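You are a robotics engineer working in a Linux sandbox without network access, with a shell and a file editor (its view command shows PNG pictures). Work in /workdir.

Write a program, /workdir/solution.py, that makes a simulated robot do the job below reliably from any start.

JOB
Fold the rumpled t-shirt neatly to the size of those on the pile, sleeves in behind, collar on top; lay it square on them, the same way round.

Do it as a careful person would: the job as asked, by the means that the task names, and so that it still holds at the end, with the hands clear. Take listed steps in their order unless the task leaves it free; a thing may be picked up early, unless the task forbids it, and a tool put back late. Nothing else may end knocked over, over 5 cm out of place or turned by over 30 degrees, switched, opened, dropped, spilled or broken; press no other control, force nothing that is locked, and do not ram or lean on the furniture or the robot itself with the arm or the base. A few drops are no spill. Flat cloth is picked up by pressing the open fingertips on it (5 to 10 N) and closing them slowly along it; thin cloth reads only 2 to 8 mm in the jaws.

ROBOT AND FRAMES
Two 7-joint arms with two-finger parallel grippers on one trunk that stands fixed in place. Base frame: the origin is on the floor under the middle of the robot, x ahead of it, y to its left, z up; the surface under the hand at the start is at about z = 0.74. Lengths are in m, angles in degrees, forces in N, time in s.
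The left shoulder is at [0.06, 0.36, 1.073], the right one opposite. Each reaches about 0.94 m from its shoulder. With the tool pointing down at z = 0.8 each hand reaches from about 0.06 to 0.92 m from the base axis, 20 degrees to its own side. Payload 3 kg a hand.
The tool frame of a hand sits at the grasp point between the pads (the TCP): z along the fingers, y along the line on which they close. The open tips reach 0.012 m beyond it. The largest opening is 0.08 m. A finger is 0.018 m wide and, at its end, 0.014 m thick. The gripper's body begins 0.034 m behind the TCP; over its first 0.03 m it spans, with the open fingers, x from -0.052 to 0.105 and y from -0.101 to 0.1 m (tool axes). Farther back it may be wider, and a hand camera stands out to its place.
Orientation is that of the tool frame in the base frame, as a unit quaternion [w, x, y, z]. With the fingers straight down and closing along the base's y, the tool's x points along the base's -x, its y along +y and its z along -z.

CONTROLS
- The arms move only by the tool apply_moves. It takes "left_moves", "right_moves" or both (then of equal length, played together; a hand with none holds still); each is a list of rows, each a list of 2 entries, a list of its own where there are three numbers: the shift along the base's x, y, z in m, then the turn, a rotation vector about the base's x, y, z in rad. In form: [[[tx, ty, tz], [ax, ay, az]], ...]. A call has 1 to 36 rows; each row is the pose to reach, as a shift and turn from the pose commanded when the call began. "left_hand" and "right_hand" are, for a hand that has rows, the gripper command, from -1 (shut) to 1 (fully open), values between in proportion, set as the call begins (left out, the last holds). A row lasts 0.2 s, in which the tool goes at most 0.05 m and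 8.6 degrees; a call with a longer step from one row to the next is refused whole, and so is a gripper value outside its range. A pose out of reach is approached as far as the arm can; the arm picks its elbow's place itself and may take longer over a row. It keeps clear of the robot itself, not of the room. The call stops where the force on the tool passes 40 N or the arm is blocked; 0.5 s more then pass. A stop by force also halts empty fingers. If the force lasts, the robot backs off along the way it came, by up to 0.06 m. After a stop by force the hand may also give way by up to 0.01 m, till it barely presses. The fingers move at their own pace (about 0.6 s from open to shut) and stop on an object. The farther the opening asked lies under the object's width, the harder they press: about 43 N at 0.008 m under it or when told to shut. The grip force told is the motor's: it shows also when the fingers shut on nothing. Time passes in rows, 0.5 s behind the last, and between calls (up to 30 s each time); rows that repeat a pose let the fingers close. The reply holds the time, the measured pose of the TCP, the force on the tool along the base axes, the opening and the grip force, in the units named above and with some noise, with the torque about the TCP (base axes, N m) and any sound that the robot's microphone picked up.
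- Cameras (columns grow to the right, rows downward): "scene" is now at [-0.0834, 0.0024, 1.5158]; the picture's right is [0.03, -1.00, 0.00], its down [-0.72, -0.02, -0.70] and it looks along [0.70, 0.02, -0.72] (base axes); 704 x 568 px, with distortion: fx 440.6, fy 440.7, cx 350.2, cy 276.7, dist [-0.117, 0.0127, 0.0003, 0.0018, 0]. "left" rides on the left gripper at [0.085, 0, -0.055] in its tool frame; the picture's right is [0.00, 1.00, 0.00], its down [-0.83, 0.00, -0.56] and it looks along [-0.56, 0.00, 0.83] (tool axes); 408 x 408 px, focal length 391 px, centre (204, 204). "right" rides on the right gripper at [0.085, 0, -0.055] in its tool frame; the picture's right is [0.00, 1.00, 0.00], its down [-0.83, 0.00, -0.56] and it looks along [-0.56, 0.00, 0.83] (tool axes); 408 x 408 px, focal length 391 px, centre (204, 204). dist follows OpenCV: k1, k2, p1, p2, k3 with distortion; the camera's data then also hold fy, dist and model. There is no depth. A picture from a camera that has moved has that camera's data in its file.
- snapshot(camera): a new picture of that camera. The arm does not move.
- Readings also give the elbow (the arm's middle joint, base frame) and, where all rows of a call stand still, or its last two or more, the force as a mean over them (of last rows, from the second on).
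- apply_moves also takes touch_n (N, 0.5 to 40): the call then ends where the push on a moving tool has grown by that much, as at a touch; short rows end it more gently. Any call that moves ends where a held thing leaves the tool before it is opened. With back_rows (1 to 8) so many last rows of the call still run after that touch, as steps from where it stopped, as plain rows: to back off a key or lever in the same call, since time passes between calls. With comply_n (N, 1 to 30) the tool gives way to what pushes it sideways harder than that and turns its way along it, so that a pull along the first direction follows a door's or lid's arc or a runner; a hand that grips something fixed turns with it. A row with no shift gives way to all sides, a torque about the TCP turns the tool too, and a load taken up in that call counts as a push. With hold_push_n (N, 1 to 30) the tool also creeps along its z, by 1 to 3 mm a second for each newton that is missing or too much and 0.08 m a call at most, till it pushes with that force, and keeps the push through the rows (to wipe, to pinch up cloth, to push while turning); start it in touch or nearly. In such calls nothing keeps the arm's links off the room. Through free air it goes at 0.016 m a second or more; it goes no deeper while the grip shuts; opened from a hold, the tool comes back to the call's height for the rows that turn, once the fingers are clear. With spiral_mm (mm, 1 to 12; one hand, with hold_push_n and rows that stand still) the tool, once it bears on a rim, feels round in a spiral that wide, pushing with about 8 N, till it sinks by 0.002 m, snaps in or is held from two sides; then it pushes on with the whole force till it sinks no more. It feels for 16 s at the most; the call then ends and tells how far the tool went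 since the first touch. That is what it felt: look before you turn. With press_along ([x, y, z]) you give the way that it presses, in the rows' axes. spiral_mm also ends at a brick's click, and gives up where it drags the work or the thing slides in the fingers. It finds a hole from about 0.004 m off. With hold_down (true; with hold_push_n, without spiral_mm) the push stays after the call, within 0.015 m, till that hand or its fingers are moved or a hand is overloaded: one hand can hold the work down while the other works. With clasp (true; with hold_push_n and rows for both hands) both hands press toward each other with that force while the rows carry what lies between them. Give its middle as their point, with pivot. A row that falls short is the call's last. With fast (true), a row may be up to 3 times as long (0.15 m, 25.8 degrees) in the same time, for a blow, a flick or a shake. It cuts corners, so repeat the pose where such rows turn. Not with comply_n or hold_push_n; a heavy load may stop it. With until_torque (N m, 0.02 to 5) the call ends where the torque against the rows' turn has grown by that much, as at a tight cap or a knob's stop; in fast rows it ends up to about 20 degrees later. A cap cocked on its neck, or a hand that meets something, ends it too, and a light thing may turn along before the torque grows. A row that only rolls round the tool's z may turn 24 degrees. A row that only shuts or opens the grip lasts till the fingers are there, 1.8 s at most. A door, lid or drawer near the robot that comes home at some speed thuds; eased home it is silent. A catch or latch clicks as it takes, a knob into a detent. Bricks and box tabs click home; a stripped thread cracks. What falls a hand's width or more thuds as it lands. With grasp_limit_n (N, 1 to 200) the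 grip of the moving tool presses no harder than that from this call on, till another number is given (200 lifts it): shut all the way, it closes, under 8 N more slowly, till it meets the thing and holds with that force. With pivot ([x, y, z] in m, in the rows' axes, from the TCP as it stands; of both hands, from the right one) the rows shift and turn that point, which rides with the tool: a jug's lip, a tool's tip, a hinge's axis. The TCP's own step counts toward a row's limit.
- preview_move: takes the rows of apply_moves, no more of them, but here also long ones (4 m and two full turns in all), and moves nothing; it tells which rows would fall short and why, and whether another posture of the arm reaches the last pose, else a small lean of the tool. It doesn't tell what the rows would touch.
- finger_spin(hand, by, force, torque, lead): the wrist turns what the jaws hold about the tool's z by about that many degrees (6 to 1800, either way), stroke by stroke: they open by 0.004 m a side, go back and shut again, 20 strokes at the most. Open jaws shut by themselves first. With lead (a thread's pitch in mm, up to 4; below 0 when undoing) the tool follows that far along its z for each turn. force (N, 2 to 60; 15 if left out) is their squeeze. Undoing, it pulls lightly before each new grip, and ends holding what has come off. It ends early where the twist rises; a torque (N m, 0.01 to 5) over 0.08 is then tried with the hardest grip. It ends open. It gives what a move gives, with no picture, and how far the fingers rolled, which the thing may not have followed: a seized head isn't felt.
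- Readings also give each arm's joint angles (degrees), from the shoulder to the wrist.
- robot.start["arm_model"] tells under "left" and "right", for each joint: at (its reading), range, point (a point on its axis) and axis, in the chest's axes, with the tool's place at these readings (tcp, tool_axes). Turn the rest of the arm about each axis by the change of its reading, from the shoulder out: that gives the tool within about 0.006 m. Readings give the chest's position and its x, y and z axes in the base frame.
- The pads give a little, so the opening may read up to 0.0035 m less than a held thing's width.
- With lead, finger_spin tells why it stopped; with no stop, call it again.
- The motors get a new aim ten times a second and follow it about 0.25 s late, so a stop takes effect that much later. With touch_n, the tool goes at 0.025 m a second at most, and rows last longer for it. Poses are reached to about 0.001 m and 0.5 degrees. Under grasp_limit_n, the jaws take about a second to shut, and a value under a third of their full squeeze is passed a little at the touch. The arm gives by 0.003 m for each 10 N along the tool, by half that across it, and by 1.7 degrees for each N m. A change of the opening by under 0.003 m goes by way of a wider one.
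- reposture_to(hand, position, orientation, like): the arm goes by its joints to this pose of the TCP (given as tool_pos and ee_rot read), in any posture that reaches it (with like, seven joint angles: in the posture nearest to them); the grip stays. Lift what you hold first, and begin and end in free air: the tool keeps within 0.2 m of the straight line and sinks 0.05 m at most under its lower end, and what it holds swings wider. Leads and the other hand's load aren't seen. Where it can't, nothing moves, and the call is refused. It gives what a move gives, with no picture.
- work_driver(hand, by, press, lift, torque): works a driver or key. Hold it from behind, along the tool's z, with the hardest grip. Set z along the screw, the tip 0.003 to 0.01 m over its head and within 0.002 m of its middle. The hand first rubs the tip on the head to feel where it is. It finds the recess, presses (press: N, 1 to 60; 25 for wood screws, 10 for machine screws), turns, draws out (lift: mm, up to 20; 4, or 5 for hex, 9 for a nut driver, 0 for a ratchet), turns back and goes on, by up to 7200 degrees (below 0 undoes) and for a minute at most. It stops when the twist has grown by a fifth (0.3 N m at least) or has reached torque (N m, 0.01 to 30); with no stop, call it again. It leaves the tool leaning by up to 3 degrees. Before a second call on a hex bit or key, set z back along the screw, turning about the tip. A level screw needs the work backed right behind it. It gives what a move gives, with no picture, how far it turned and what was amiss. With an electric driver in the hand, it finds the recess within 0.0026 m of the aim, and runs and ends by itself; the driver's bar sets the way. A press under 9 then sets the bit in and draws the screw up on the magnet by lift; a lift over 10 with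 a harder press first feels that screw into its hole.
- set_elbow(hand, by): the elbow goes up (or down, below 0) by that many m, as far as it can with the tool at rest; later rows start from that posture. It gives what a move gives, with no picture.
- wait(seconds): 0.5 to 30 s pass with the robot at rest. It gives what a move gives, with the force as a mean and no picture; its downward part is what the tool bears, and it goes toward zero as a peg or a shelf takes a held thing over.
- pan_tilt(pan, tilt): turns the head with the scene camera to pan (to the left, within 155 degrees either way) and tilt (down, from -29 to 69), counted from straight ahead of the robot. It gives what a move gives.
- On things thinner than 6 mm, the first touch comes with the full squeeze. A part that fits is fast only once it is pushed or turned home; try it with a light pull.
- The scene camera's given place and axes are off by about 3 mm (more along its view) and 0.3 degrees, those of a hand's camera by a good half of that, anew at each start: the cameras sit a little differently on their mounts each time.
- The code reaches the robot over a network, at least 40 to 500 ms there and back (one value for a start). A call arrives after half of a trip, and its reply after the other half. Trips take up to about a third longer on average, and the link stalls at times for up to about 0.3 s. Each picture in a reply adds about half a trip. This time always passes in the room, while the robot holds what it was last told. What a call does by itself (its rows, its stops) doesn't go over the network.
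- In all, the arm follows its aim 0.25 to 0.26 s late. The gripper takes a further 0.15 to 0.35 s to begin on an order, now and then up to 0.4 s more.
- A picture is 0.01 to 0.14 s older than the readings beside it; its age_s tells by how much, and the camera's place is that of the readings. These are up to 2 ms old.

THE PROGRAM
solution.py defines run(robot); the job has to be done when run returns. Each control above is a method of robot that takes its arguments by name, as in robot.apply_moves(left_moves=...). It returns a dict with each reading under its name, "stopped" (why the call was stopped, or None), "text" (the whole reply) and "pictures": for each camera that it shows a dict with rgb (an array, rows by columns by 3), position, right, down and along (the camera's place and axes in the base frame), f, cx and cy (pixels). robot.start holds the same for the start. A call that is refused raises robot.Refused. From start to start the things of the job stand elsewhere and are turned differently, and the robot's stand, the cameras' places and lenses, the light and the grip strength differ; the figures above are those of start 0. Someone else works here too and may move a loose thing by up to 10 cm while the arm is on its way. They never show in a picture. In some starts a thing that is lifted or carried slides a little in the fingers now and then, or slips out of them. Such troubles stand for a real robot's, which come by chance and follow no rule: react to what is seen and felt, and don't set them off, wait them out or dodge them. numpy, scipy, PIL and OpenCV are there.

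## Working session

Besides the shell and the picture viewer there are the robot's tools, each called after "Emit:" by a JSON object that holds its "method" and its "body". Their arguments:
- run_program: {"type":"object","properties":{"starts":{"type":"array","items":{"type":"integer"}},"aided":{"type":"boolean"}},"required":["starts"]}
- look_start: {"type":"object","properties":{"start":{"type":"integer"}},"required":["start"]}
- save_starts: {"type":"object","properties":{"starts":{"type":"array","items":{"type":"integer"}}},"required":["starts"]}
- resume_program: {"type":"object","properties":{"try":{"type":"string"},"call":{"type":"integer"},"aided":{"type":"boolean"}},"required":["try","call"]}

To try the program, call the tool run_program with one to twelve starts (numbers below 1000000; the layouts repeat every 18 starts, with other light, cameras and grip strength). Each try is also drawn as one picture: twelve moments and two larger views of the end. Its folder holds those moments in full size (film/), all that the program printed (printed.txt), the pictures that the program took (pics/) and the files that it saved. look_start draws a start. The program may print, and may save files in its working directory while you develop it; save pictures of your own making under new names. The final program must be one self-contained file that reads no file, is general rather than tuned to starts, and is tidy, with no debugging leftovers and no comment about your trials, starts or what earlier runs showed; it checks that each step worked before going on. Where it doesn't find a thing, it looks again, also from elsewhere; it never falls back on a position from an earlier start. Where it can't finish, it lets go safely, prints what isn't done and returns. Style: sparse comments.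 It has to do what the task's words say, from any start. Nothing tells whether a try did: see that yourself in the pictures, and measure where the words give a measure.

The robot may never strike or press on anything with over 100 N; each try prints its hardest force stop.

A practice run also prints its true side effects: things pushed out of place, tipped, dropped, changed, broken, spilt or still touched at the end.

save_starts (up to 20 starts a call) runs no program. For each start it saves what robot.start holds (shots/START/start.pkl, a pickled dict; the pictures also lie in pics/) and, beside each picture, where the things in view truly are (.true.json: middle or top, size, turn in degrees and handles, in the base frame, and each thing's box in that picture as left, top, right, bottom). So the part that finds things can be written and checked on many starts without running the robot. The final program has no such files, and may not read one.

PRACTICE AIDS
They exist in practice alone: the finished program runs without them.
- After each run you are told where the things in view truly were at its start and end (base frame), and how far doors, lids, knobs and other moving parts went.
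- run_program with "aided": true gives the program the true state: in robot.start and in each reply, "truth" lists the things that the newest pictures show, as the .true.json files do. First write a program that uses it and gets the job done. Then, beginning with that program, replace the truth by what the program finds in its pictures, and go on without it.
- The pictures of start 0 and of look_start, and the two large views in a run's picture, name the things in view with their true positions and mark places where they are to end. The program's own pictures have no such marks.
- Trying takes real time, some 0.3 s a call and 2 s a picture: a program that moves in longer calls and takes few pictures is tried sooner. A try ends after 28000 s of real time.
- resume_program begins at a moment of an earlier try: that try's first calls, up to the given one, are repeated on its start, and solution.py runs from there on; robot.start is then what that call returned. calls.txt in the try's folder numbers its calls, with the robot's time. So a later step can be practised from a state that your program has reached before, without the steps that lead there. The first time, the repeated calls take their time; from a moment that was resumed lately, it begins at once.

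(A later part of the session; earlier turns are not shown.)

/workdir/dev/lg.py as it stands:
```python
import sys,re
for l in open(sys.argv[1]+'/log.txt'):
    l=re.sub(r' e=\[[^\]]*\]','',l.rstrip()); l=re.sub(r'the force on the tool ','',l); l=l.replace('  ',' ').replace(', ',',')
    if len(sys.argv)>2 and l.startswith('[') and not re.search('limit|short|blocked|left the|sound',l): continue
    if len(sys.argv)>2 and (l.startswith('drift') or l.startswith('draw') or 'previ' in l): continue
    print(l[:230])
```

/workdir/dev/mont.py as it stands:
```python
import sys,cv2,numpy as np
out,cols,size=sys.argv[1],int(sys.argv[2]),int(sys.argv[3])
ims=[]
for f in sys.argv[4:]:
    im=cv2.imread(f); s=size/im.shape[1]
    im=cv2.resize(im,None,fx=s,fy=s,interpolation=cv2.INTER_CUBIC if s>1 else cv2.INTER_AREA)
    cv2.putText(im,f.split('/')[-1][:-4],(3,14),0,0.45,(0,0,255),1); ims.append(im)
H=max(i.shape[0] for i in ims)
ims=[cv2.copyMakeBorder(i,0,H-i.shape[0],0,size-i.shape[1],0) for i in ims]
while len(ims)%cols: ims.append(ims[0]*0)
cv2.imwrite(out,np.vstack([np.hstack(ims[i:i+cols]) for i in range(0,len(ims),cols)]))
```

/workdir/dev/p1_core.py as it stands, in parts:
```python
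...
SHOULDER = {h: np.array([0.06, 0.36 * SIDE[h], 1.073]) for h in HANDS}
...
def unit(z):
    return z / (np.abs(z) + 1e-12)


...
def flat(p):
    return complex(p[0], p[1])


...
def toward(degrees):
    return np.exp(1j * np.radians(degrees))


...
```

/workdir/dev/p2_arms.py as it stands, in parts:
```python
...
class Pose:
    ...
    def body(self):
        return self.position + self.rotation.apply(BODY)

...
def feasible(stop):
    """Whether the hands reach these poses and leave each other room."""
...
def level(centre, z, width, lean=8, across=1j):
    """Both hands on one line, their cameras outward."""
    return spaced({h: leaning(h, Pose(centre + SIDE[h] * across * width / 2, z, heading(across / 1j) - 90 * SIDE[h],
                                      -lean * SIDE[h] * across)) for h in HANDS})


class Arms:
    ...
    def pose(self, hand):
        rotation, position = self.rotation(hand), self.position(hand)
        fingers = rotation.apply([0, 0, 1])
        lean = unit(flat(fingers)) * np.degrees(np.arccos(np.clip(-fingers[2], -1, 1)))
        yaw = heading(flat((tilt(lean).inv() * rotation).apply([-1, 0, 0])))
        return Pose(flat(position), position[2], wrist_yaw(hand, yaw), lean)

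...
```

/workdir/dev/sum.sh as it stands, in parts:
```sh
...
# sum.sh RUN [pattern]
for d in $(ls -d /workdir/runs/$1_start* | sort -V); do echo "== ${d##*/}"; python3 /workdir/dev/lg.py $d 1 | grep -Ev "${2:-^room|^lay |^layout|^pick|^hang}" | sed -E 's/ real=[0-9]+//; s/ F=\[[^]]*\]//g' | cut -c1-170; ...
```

```bash
cd /workdir; python3 dev/mont.py /tmp/m.png 4 408 runs/018_start36/pics/059_left.png runs/018_start36/pics/060_right.png runs/018_start45/pics/060_right.png runs/018_start36/d05_survey.png; cat runs/018_start36/printed.txt; ls runs/; grep -i "hardest" -r runs/018_start*/printed.txt | head
```

```text
002_start1
003_start0
004_start0
005_start0
005_start1
005_start12
005_start16
006_start1
007_start1
008_start0
008_start1
008_start12
008_start14
008_start16
009_start0
010_start0
010_start1
010_start11
010_start12
010_start14
010_start17
010_start5
010_start6
011_start6
012_start12
013_start0
013_start1
013_start10
013_start11
013_start12
013_start13
013_start14
013_start2
013_start3
013_start4
013_start6
013_start8
014_start0
015_start2
016_start18
016_start19
016_start20
016_start21
016_start23
016_start24
016_start25
016_start26
016_start27
016_start29
016_start33
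016_start34
017_start0
017_start11
017_start17
017_start3
017_start5
017_start6
017_start8
018_start36
018_start37
018_start39
018_start41
018_start42
018_start44
018_start45
018_start47
018_start48
018_start51
018_start52
018_start53[ WARN:0@0.084] global loadsave.cpp:275 findDecoder imread_('runs/018_start45/pics/060_right.png'): can't open/read file: check file path/integrity
Traceback (most recent call last):
  File "/workdir/dev/mont.py", line 5, in <module>
    im=cv2.imread(f); s=size/im.shape[1]
                             ^^^^^^^^
AttributeError: 'NoneType' object has no attribute 'shape'
```

View /tmp/m.png

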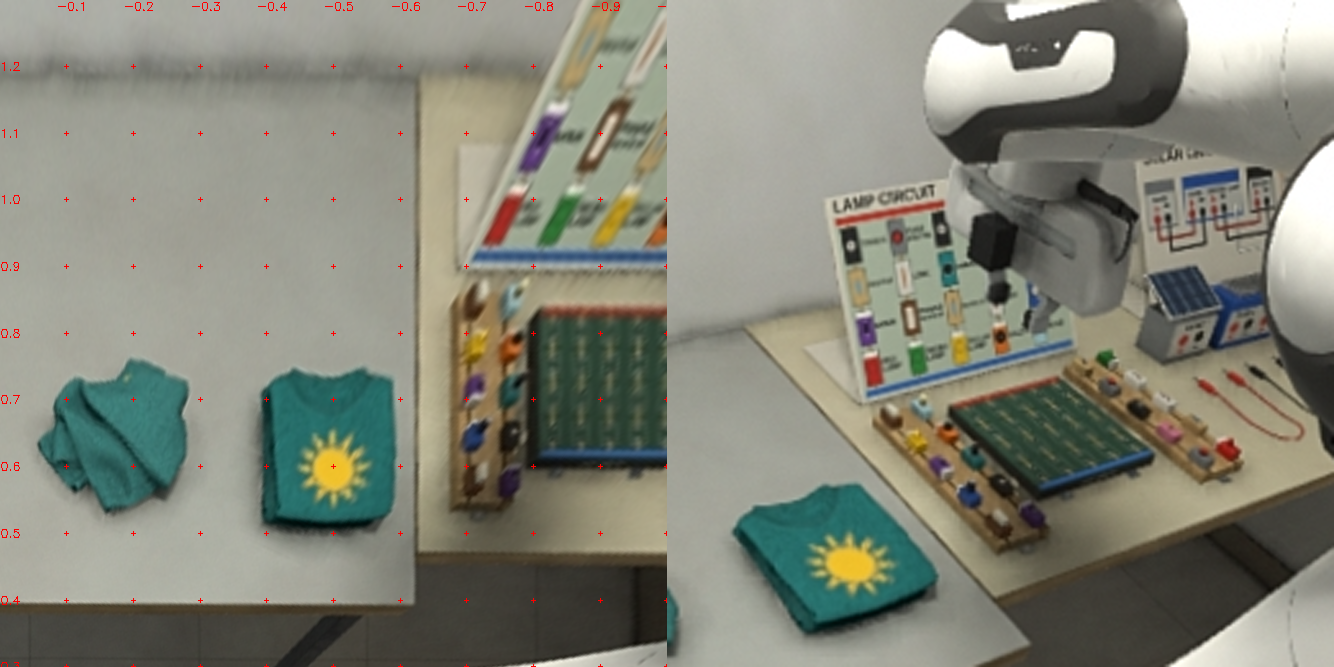

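```bash
cd /workdir; ls runs/018_start45/pics | grep png | tr '\n' ' ' | cut -c1-500; python3 dev/mont.py /tmp/m.png 3 408 runs/018_start36/pics/060_right.png runs/018_start36/d05_survey.png runs/018_start45/d05_survey.png
```

```text
000_left.png 000_right.png 000_scene.png 001_scene.png 005_right.png 007_right.png 008_right.png 012_scene.png 014_scene.png 015_scene.png 016_left.png 017_right.png 022_left.png 031_scene.png 032_right.png 035_right.png 044_scene.png 045_scene.png 052_scene.png 053_scene.png 054_left.png 055_right.png 058_left.png 059_right.png 069_scene.png 070_scene.png 078_scene.png 079_scene.png 080_left.png 081_right.png 084_left.png 085_right.png 094_scene.png 095_scene.png 101_scene.png 102_scene.png 103
```

View /tmp/m.png

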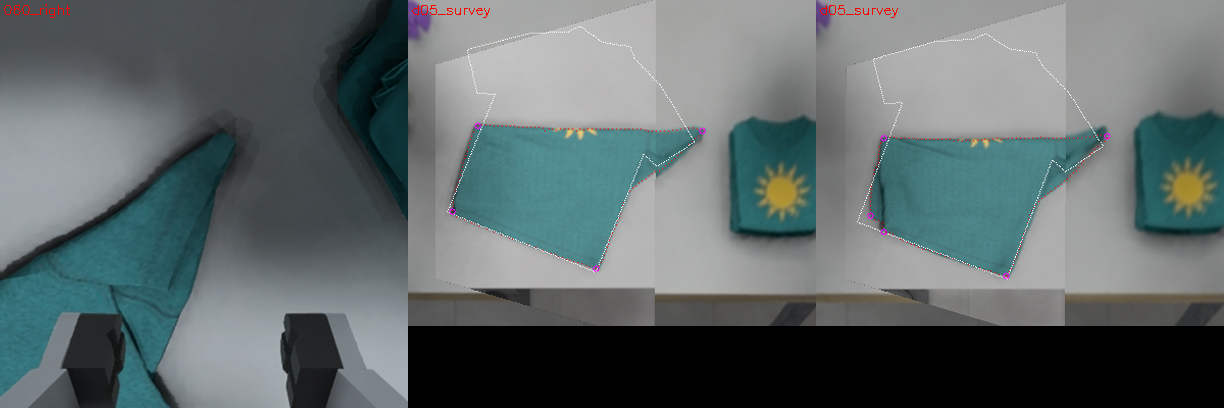

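```bash
cd /workdir; for s in 44 45 48; do echo == $s; python3 dev/lg.py runs/018_start$s 1 | grep -Ev '^room|^lay_|^posture|^hang|^pick' | sed -E 's/ real=[0-9]+//; s/ F=\[[^]]*\]//g' | cut -c1-330; done
```

```text
== 44
pile 0.775 (0.516-0.428j) 1.474 0.175 0.214 (0.475-0.429j) 0.006 (-0.005+0.001j) 0.292 -0.058
layout 0.22 0.205 0.195 0.0 0.0
crease? False False 0.2 0.004 0.0 None
STEP ends
layout 0.384 0.385 0.456 0.001 0.0
crease? False False 0.0 0.227 0.0 (0.732+0.119j)
STEP ends
layout 0.841 0.66 0.687 0.0 0.002
crease? False False 0.2 0.004 0.643 None
STEP edge 1.11 0.307 0.45
layout 0.89 0.895 0.94 0.0 0.005
crease? True True 0.007 0.389 0.989 None
STEP edge -1.497 0.37 0.4
layout 1.012 0.883 0.976 0.0 0.005
crease? True True 0.0 0.41 0.983 None
STEP edge 0.371 0.37 0.4
== 45
pile 0.775 (0.664-0.38j) 1.214 0.175 0.215 (0.623-0.381j) 0.006 (0.003+0.004j) 0.444 -0.01
layout 0.201 0.204 0.197 0.0 0.0
crease? False False 0.2 0.004 0.0 None
STEP ends
layout 0.55 0.522 0.581 0.001 0.0
crease? False False 0.2 0.004 0.0 None
STEP edge 1.865 0.321 0.45
[53] apply t=88.2 stopped in row 1 (right hand): passed its limit  l:[0.494,-0.038,0.755] w=2.8 r:[0.757,-0.216,0.752] w=3.1
layout 1.186 0.945 0.99 0.0 0.005
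crease? True True -0.0 0.403 0.986 None
STEP edge -1.631 0.37 0.4
layout 1.205 0.913 0.995 0.0 0.005
crease? True True -0.0 0.403 1.0 (0.761+0.177j)
STEP crease 0.001
check 1 0.94 0.013 0.0 -89.62 [0.257,0.253,0.255,0.337,0.279]
STEP turn 1 0.038 [[left,(0.706+0.183j),-89.62,0j],[right,(0.794-0.125j),90.38,(-0+0j)]]
check 2 0.953 0.007 0.0 -91.037 [0.185,0.185,0.189,0.191,0.193]
STEP turn 2 2.816 [[left,(0.643+0.196j),-181.037,(-13.998+0.253j)],[right,(0.49+0.199j),-1.037,(6.999-0.127j)]]
[128] apply t=221.6 ['right hand out of reach,approached as far as the arm can: row 7 (row 7: the arm would meet the other arm; short by 0.005 m and 0.0 degrees)'] l:[0.636,0.075,0.87] w=4.0 r:[0.491,0.086
TROUBLE a move ended 0.294 m short (out of reach)
check 3 0.617 0.118 0.0 -91.663 [0.0,0.0,0.19,0.189,0.197]
check 2 0.716 0.109 0.0 -92.033 [0.0,0.0,0.189,0.189,0.197]
layout 0.519 0.408 0.474 0.0 0.0
crease? False False 0.2 0.004 0.0 (0.473+0.108j)
STEP edge 4.002 0.288 0.435
== 48
pile 0.776 (0.564-0.329j) 1.127 0.174 0.214 (0.524-0.33j) 0.005 (0.004-0.006j) 0.348 0.04
layout 0.203 0.204 0.193 0.0 0.0
crease? False False 0.2 0.004 0.0 None
STEP ends
layout 0.719 0.576 0.631 0.0 0.003
crease? False False 0.2 0.004 0.0 (0.689-0.206j)
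STEP edge 0.907 0.32 0.45
layout 1.053 0.901 0.947 0.0 0.005
crease? True False 0.046 0.344 1.0 None
STEP edge -2.068 0.37 0.4
layout 1.183 0.912 0.996 0.0 0.005
crease? True True 0.0 0.401 1.0 (0.684-0.158j)
STEP crease 0.0
check 1 0.938 0.02 0.0 90.021 [0.253,0.249,0.251,0.331,0.289]
STEP turn 1 0.035 [[left,(0.726+0.162j),-89.979,0j],[right,(0.64-0.152j),90.021,(-0+0j)]]
check 2 0.972 0.006 0.0 90.838 [0.183,0.183,0.181,0.183,0.183]
STEP turn 2 2.142 [[left,(0.577-0.163j),-179.162,(-6.999-0.102j)],[right,(0.426-0.165j),0.838,(13.999+0.205j)]]
check 3 0.928 0.011 0.0 92.186 [0.0,0.0,0.0,0.19,0.189]
package 0.187 0.219 91.76 0.04
STEP carry 1.518 [[left,(0.57+0.05j),-178.24,(-6.997-0.215j)],[right,(0.419+0.045j),1.76,(13.993+0.43j)]]
[146] apply t=280.8 ['right hand out of reach,approached as far as the arm can: row 13 (row 13: the arm would meet the other arm; short by 0.011 m and 4.0 degrees)'] l:[0.557,0.189,0.996] w=2.9 r:[0.423,0
TROUBLE a move ended 0.097 m short (out of reach)
check 3 0.653 0.052 0.003 87.421 [0.0,0.0,0.013,0.129,0.131]
check 2 0.334 0.223 0.003 86.964 [0.127,0.121,0.025,0.0,0.0]
layout 0.19 0.186 0.214 0.0 0.003
crease? False False 0.2 0.004 0.322 None
STEP ends
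```

```bash
cd /workdir; python3 dev/mont.py /tmp/m.png 4 380 $(ls runs/018_start44/d*survey.png runs/018_start44/d*tip.png | sort)
```

```text
(no output)
```

View /tmp/m.png

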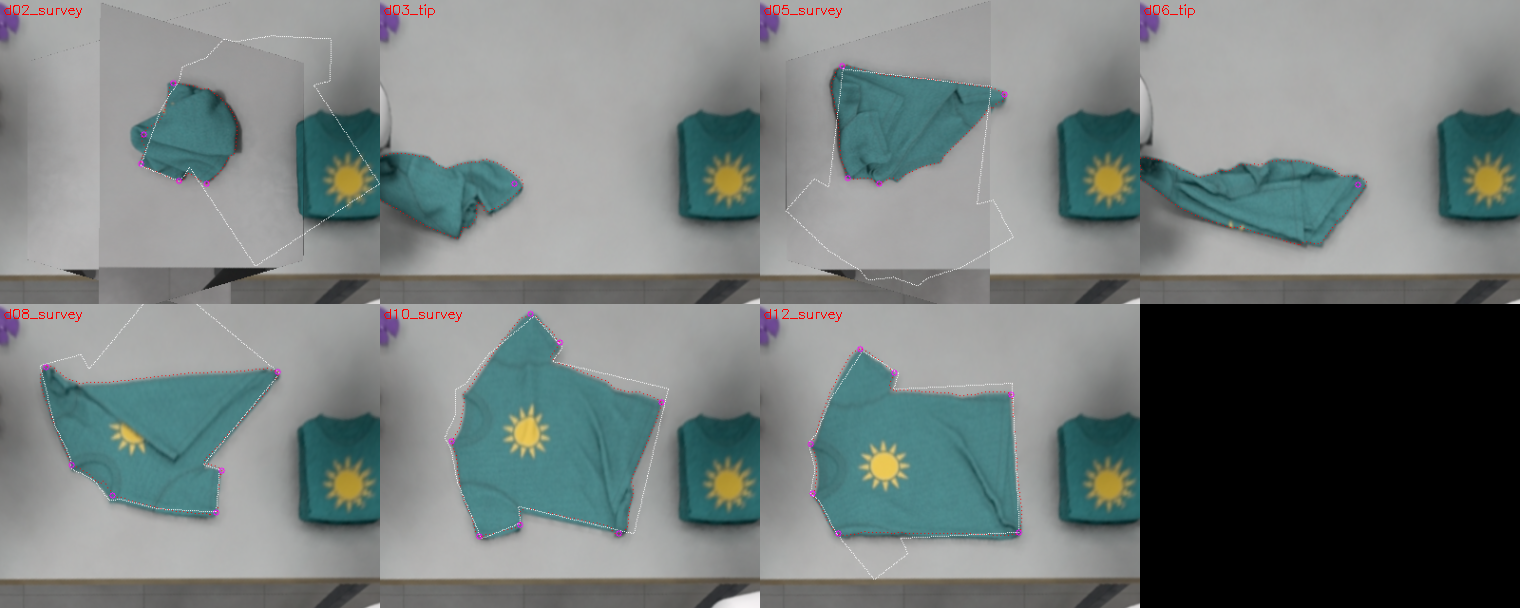

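```bash
cd /workdir; f=""; for s in 36 51 42 47; do f="$f $(ls runs/018_start$s/d*package_left.png | tail -1) $(ls runs/018_start$s/d*lifted*.png | tail -1) $(ls runs/018_start$s/d*over*.png | tail -1) $(ls runs/018_start$s/d*_top_*.png | tail -1)"; done; python3 dev/mont.py /tmp/m.png 4 380 $f
```

```text
(no output)
```

View /tmp/m.png

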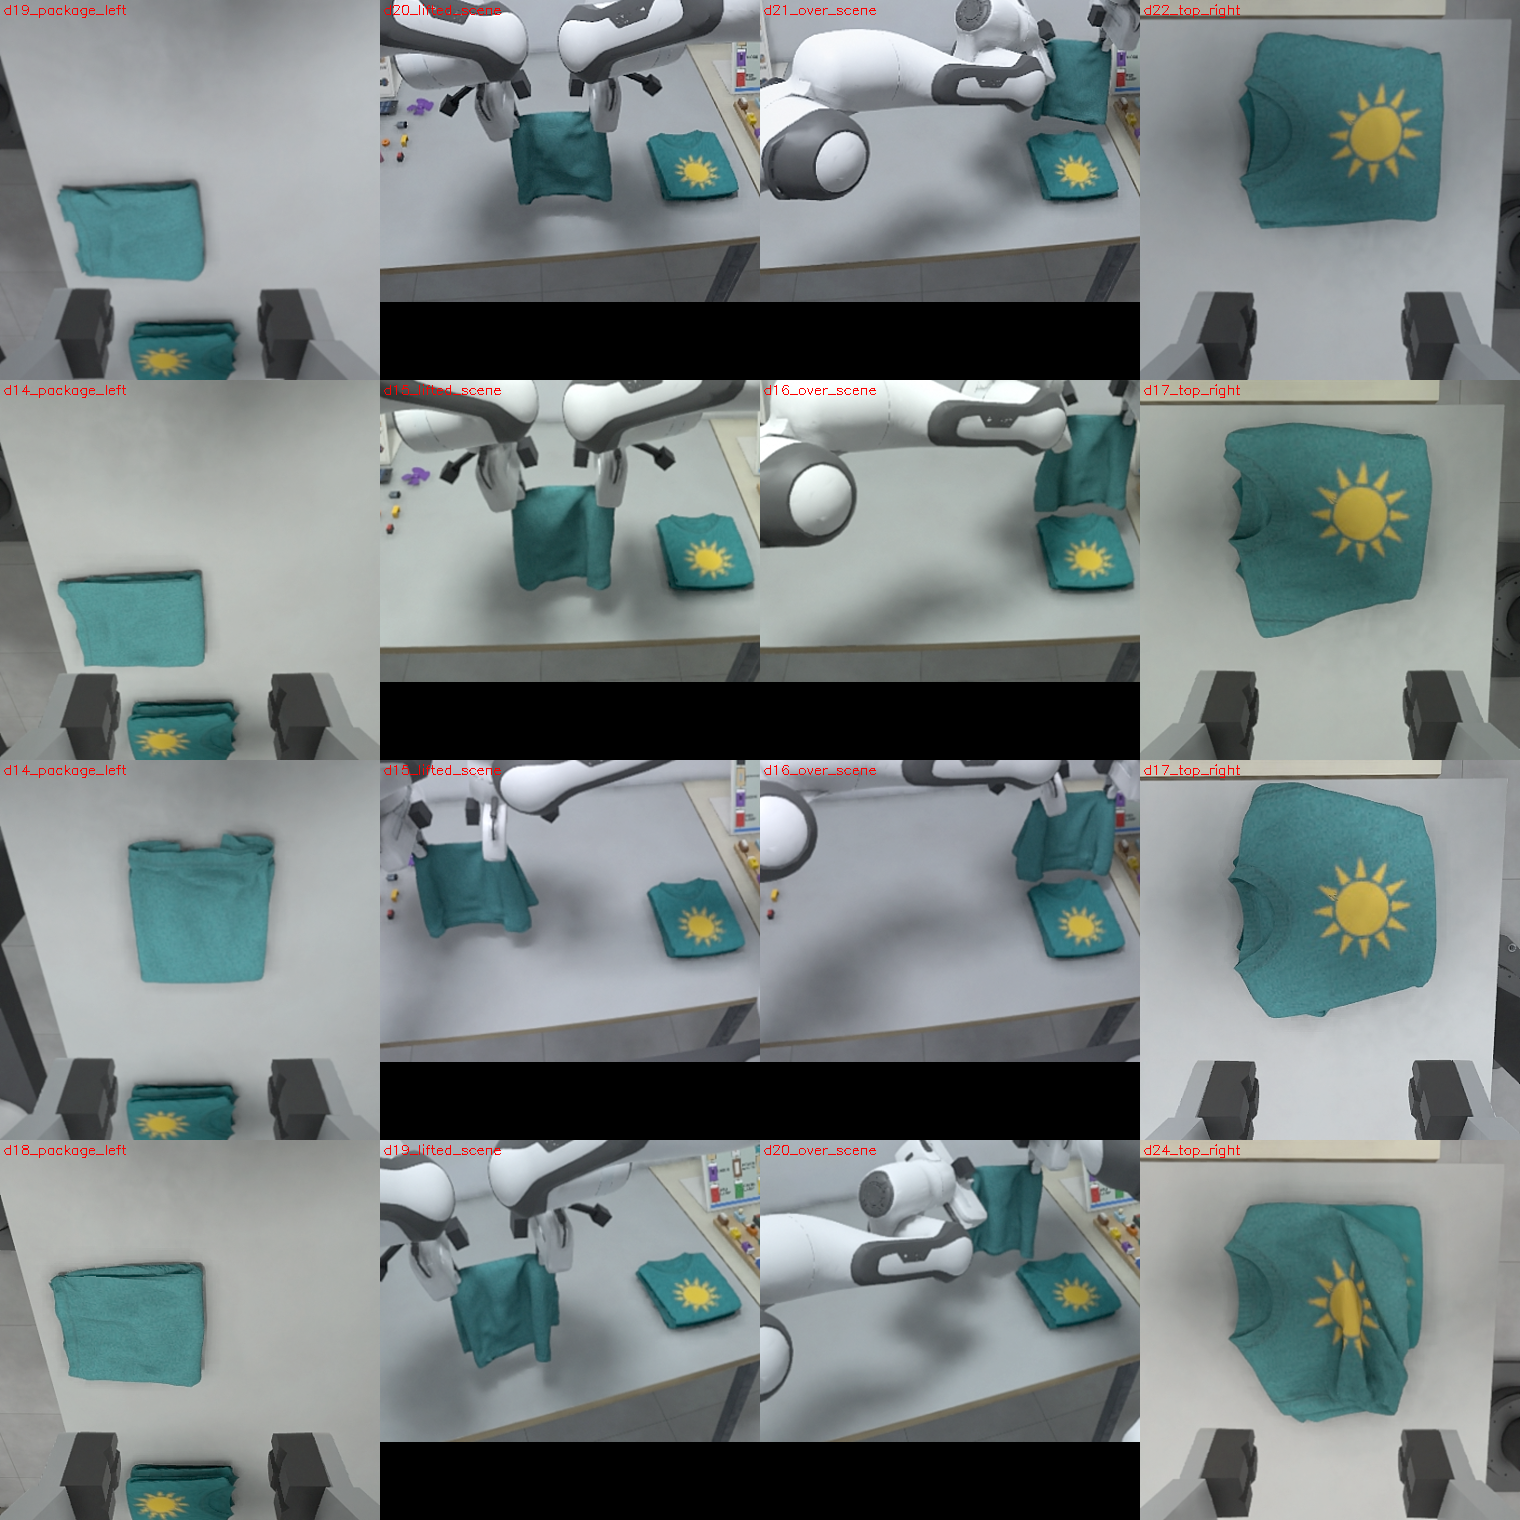

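```bash
cd /workdir; cat dev/util.py | head -30; cat > /tmp/r.py <<'E'
import sys; sys.path.insert(0,'/workdir')
exec(open('/workdir/dev/p1_core.py').read()+open('/workdir/dev/p2_arms.py').read())
P={0:(.615,-.33),1:(.515,-.33),2:(.615,-.28),3:(.565,-.23),4:(.565,-.28),5:(.665,-.28),6:(.465,-.33),8:(.515,-.43),9:(.665,-.38),11:(.615,-.48),12:(.565,-.33),13:(.515,-.38),14:(.515,-.28),17:(.565,-.03)}
pz=0.775
def clears(pose,c,top):
    b=pose.body(); z=b[:,0]+1j*b[:,1]-c
    over=(abs(z.real)<0.107+0.01)&(abs(z.imag)<0.0875+0.01)
    return not np.any(over&(b[:,2]<top))
def route(c,turn,d,end):
    axis=toward(turn); centre=c+d*unit(flat(SHOULDER['left'])-c); drop=0.2
    rest=centre+end*axis*(0.107-0.02)
    path=[(1,drop+0.045),(1,drop+0.005),(0.75,0.75*drop+0.008),(0.5,0.5*drop+0.01),(0.25,0.25*drop+0.015),(0,0.032)]
    return [level(rest-end*s*(drop+0.01)*axis,pz+z,0.14,across=1j*axis) for s,z in path]
for k,c in P.items():
    c=complex(*c); out=[]
    for end in (1,-1):
        for turn,d in sorted(itertools.product(range(0,50,5),np.arange(0,0.13,0.01)),key=lambda t:t[0]/30+t[1]/0.035):
            r=route(c,turn,d,end)
            if all(feasible(s) for s in r) and all(clears(p,c,pz+0.022) for p in r[-1].values()):
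                out.append((end,turn,round(d,2),[round(abs(s['left'].lean)) for s in r])); break
        else: out.append(None)
    print(k,c,out)
E
python3 /tmp/r.py
```

```text
import json,cv2,numpy as np
def load(p):
    p=p[:-4] if p.endswith('.png') else p
    c=json.load(open(p+'.json')); c={k:(np.array(v) if isinstance(v,list) else v) for k,v in c.items()}
    c['rgb']=cv2.imread(p+'.png')[:,:,::-1].copy(); return c
def K(c): return np.array([[c['f'],0,c['cx']],[0,c.get('fy',c['f']),c['cy']],[0,0,1.]])
def ray(c,uv):
    n=cv2.undistortPoints(np.array(uv,float).reshape(-1,1,2),K(c),np.array(c.get('dist',[0.]*5),float)).reshape(-1,2)
    d=n[:,:1]*c['right']+n[:,1:]*c['down']+c['along']; return d/np.linalg.norm(d,axis=1,keepdims=True)
def onz(c,uv,z):
    d=ray(c,uv); return c['position']+d*((z-c['position'][2])/d[:,2])[:,None]
def tri(obs):
    A=np.zeros((3,3));b=np.zeros(3)
    for c,uv in obs:
        d=ray(c,uv)[0];M=np.eye(3)-np.outer(d,d);A+=M;b+=M@c['position']
    return np.linalg.solve(A,b)
def proj(c,P):
    P=np.asarray(P,float)-c['position']; z=P@c['along']; x=P@c['right']/z; y=P@c['down']/z
    k1,k2,p1,p2,k3=c.get('dist',[0]*5); r=x*x+y*y; s=1+k1*r+k2*r*r+k3*r**3
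    return np.stack([c['f']*(x*s+2*p1*x*y+p2*(r+2*x*x))+c['cx'],c.get('fy',c['f'])*(y*s+p1*(r+2*y*y)+2*p2*x*y)+c['cy']],-1)
def top(c,x0=0.2,x1=1.1,y0=-0.55,y1=0.55,res=0.0015,z=0.745,grid=True):
    xs=np.arange(x1,x0,-res);ys=np.arange(y1,y0,-res)
    X,Y=np.meshgrid(xs,ys,indexing='ij');uv=proj(c,np.stack([X,Y,np.full_like(X,z)],-1)).astype(np.float32)
    im=cv2.remap(c['rgb'],uv[...,0],uv[...,1],cv2.INTER_CUBIC)[:,:,::-1].copy()
    if grid:
        for x in np.arange(np.ceil(x0*10)/10,x1,0.1):
            for y in np.arange(np.ceil(y0*10)/10,y1,0.1):
                cv2.drawMarker(im,(int((y1-y)/res),int((x1-x)/res)),(0,0,255),cv2.MARKER_CROSS,5)
            cv2.putText(im,f'{x:.1f}',(0,int((x1-x)/res)+4),0,0.4,(0,0,255))
        for y in np.arange(np.ceil(y0*10)/10,y1,0.1): cv2.putText(im,f'{y:.1f}',(int((y1-y)/res)-10,10),0,0.4,(0,0,255))
0 (0.615-0.33j) [(1, 10, np.float64(0.0), [16, 16, 16, 17, 22, 34]), (-1, 0, np.float64(0.0), [69, 69, 36, 22, 17, 16])]
1 (0.515-0.33j) [(1, 0, np.float64(0.0), [16, 16, 16, 16, 16, 19]), (-1, 0, np.float64(0.0), [27, 24, 17, 16, 16, 16])]
2 (0.615-0.28j) [(1, 0, np.float64(0.0), [16, 16, 16, 16, 19, 33]), (-1, 0, np.float64(0.0), [42, 39, 24, 17, 16, 16])]
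3 (0.565-0.23j) [(1, 0, np.float64(0.0), [16, 16, 16, 16, 16, 16]), (-1, 0, np.float64(0.0), [18, 19, 16, 16, 16, 16])]
4 (0.565-0.28j) [(1, 0, np.float64(0.0), [16, 16, 16, 16, 16, 18]), (-1, 0, np.float64(0.0), [27, 24, 17, 16, 16, 16])]
5 (0.665-0.28j) [(1, 10, np.float64(0.01), [16, 16, 16, 19, 19, 33]), (-1, 5, np.float64(0.0), [63, 69, 33, 22, 18, 16])]
6 (0.465-0.33j) [(1, 0, np.float64(0.0), [16, 16, 16, 16, 16, 16]), (-1, 0, np.float64(0.0), [16, 16, 16, 16, 16, 16])]
8 (0.515-0.43j) [(1, 15, np.float64(0.0), [17, 18, 17, 20, 29, 38]), (-1, 0, np.float64(0.0), [69, 101, 43, 28, 19, 18])]
9 (0.665-0.38j) [(1, 40, np.float64(0.01), [41, 38, 35, 35, 41, 41]), (-1, 30, np.float64(0.0), [71, 71, 53, 47, 44, 44])]
11 (0.615-0.48j) [(1, 35, np.float64(0.05), [47, 47, 44, 44, 68, 44]), (-1, 25, np.float64(0.05), [71, 71, 53, 47, 47, 44])]
12 (0.565-0.33j) [(1, 0, np.float64(0.0), [16, 16, 16, 16, 20, 33]), (-1, 0, np.float64(0.0), [39, 39, 24, 17, 16, 16])]
13 (0.515-0.38j) [(1, 0, np.float64(0.0), [16, 16, 16, 16, 19, 34]), (-1, 0, np.float64(0.0), [39, 39, 25, 17, 16, 16])]
14 (0.515-0.28j) [(1, 0, np.float64(0.0), [16, 16, 16, 16, 16, 16]), (-1, 0, np.float64(0.0), [20, 20, 16, 16, 16, 16])]
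17 (0.565-0.03j) [(1, 0, np.float64(0.0), [16, 16, 16, 16, 16, 16]), (-1, 0, np.float64(0.0), [16, 16, 16, 16, 16, 16])]
```

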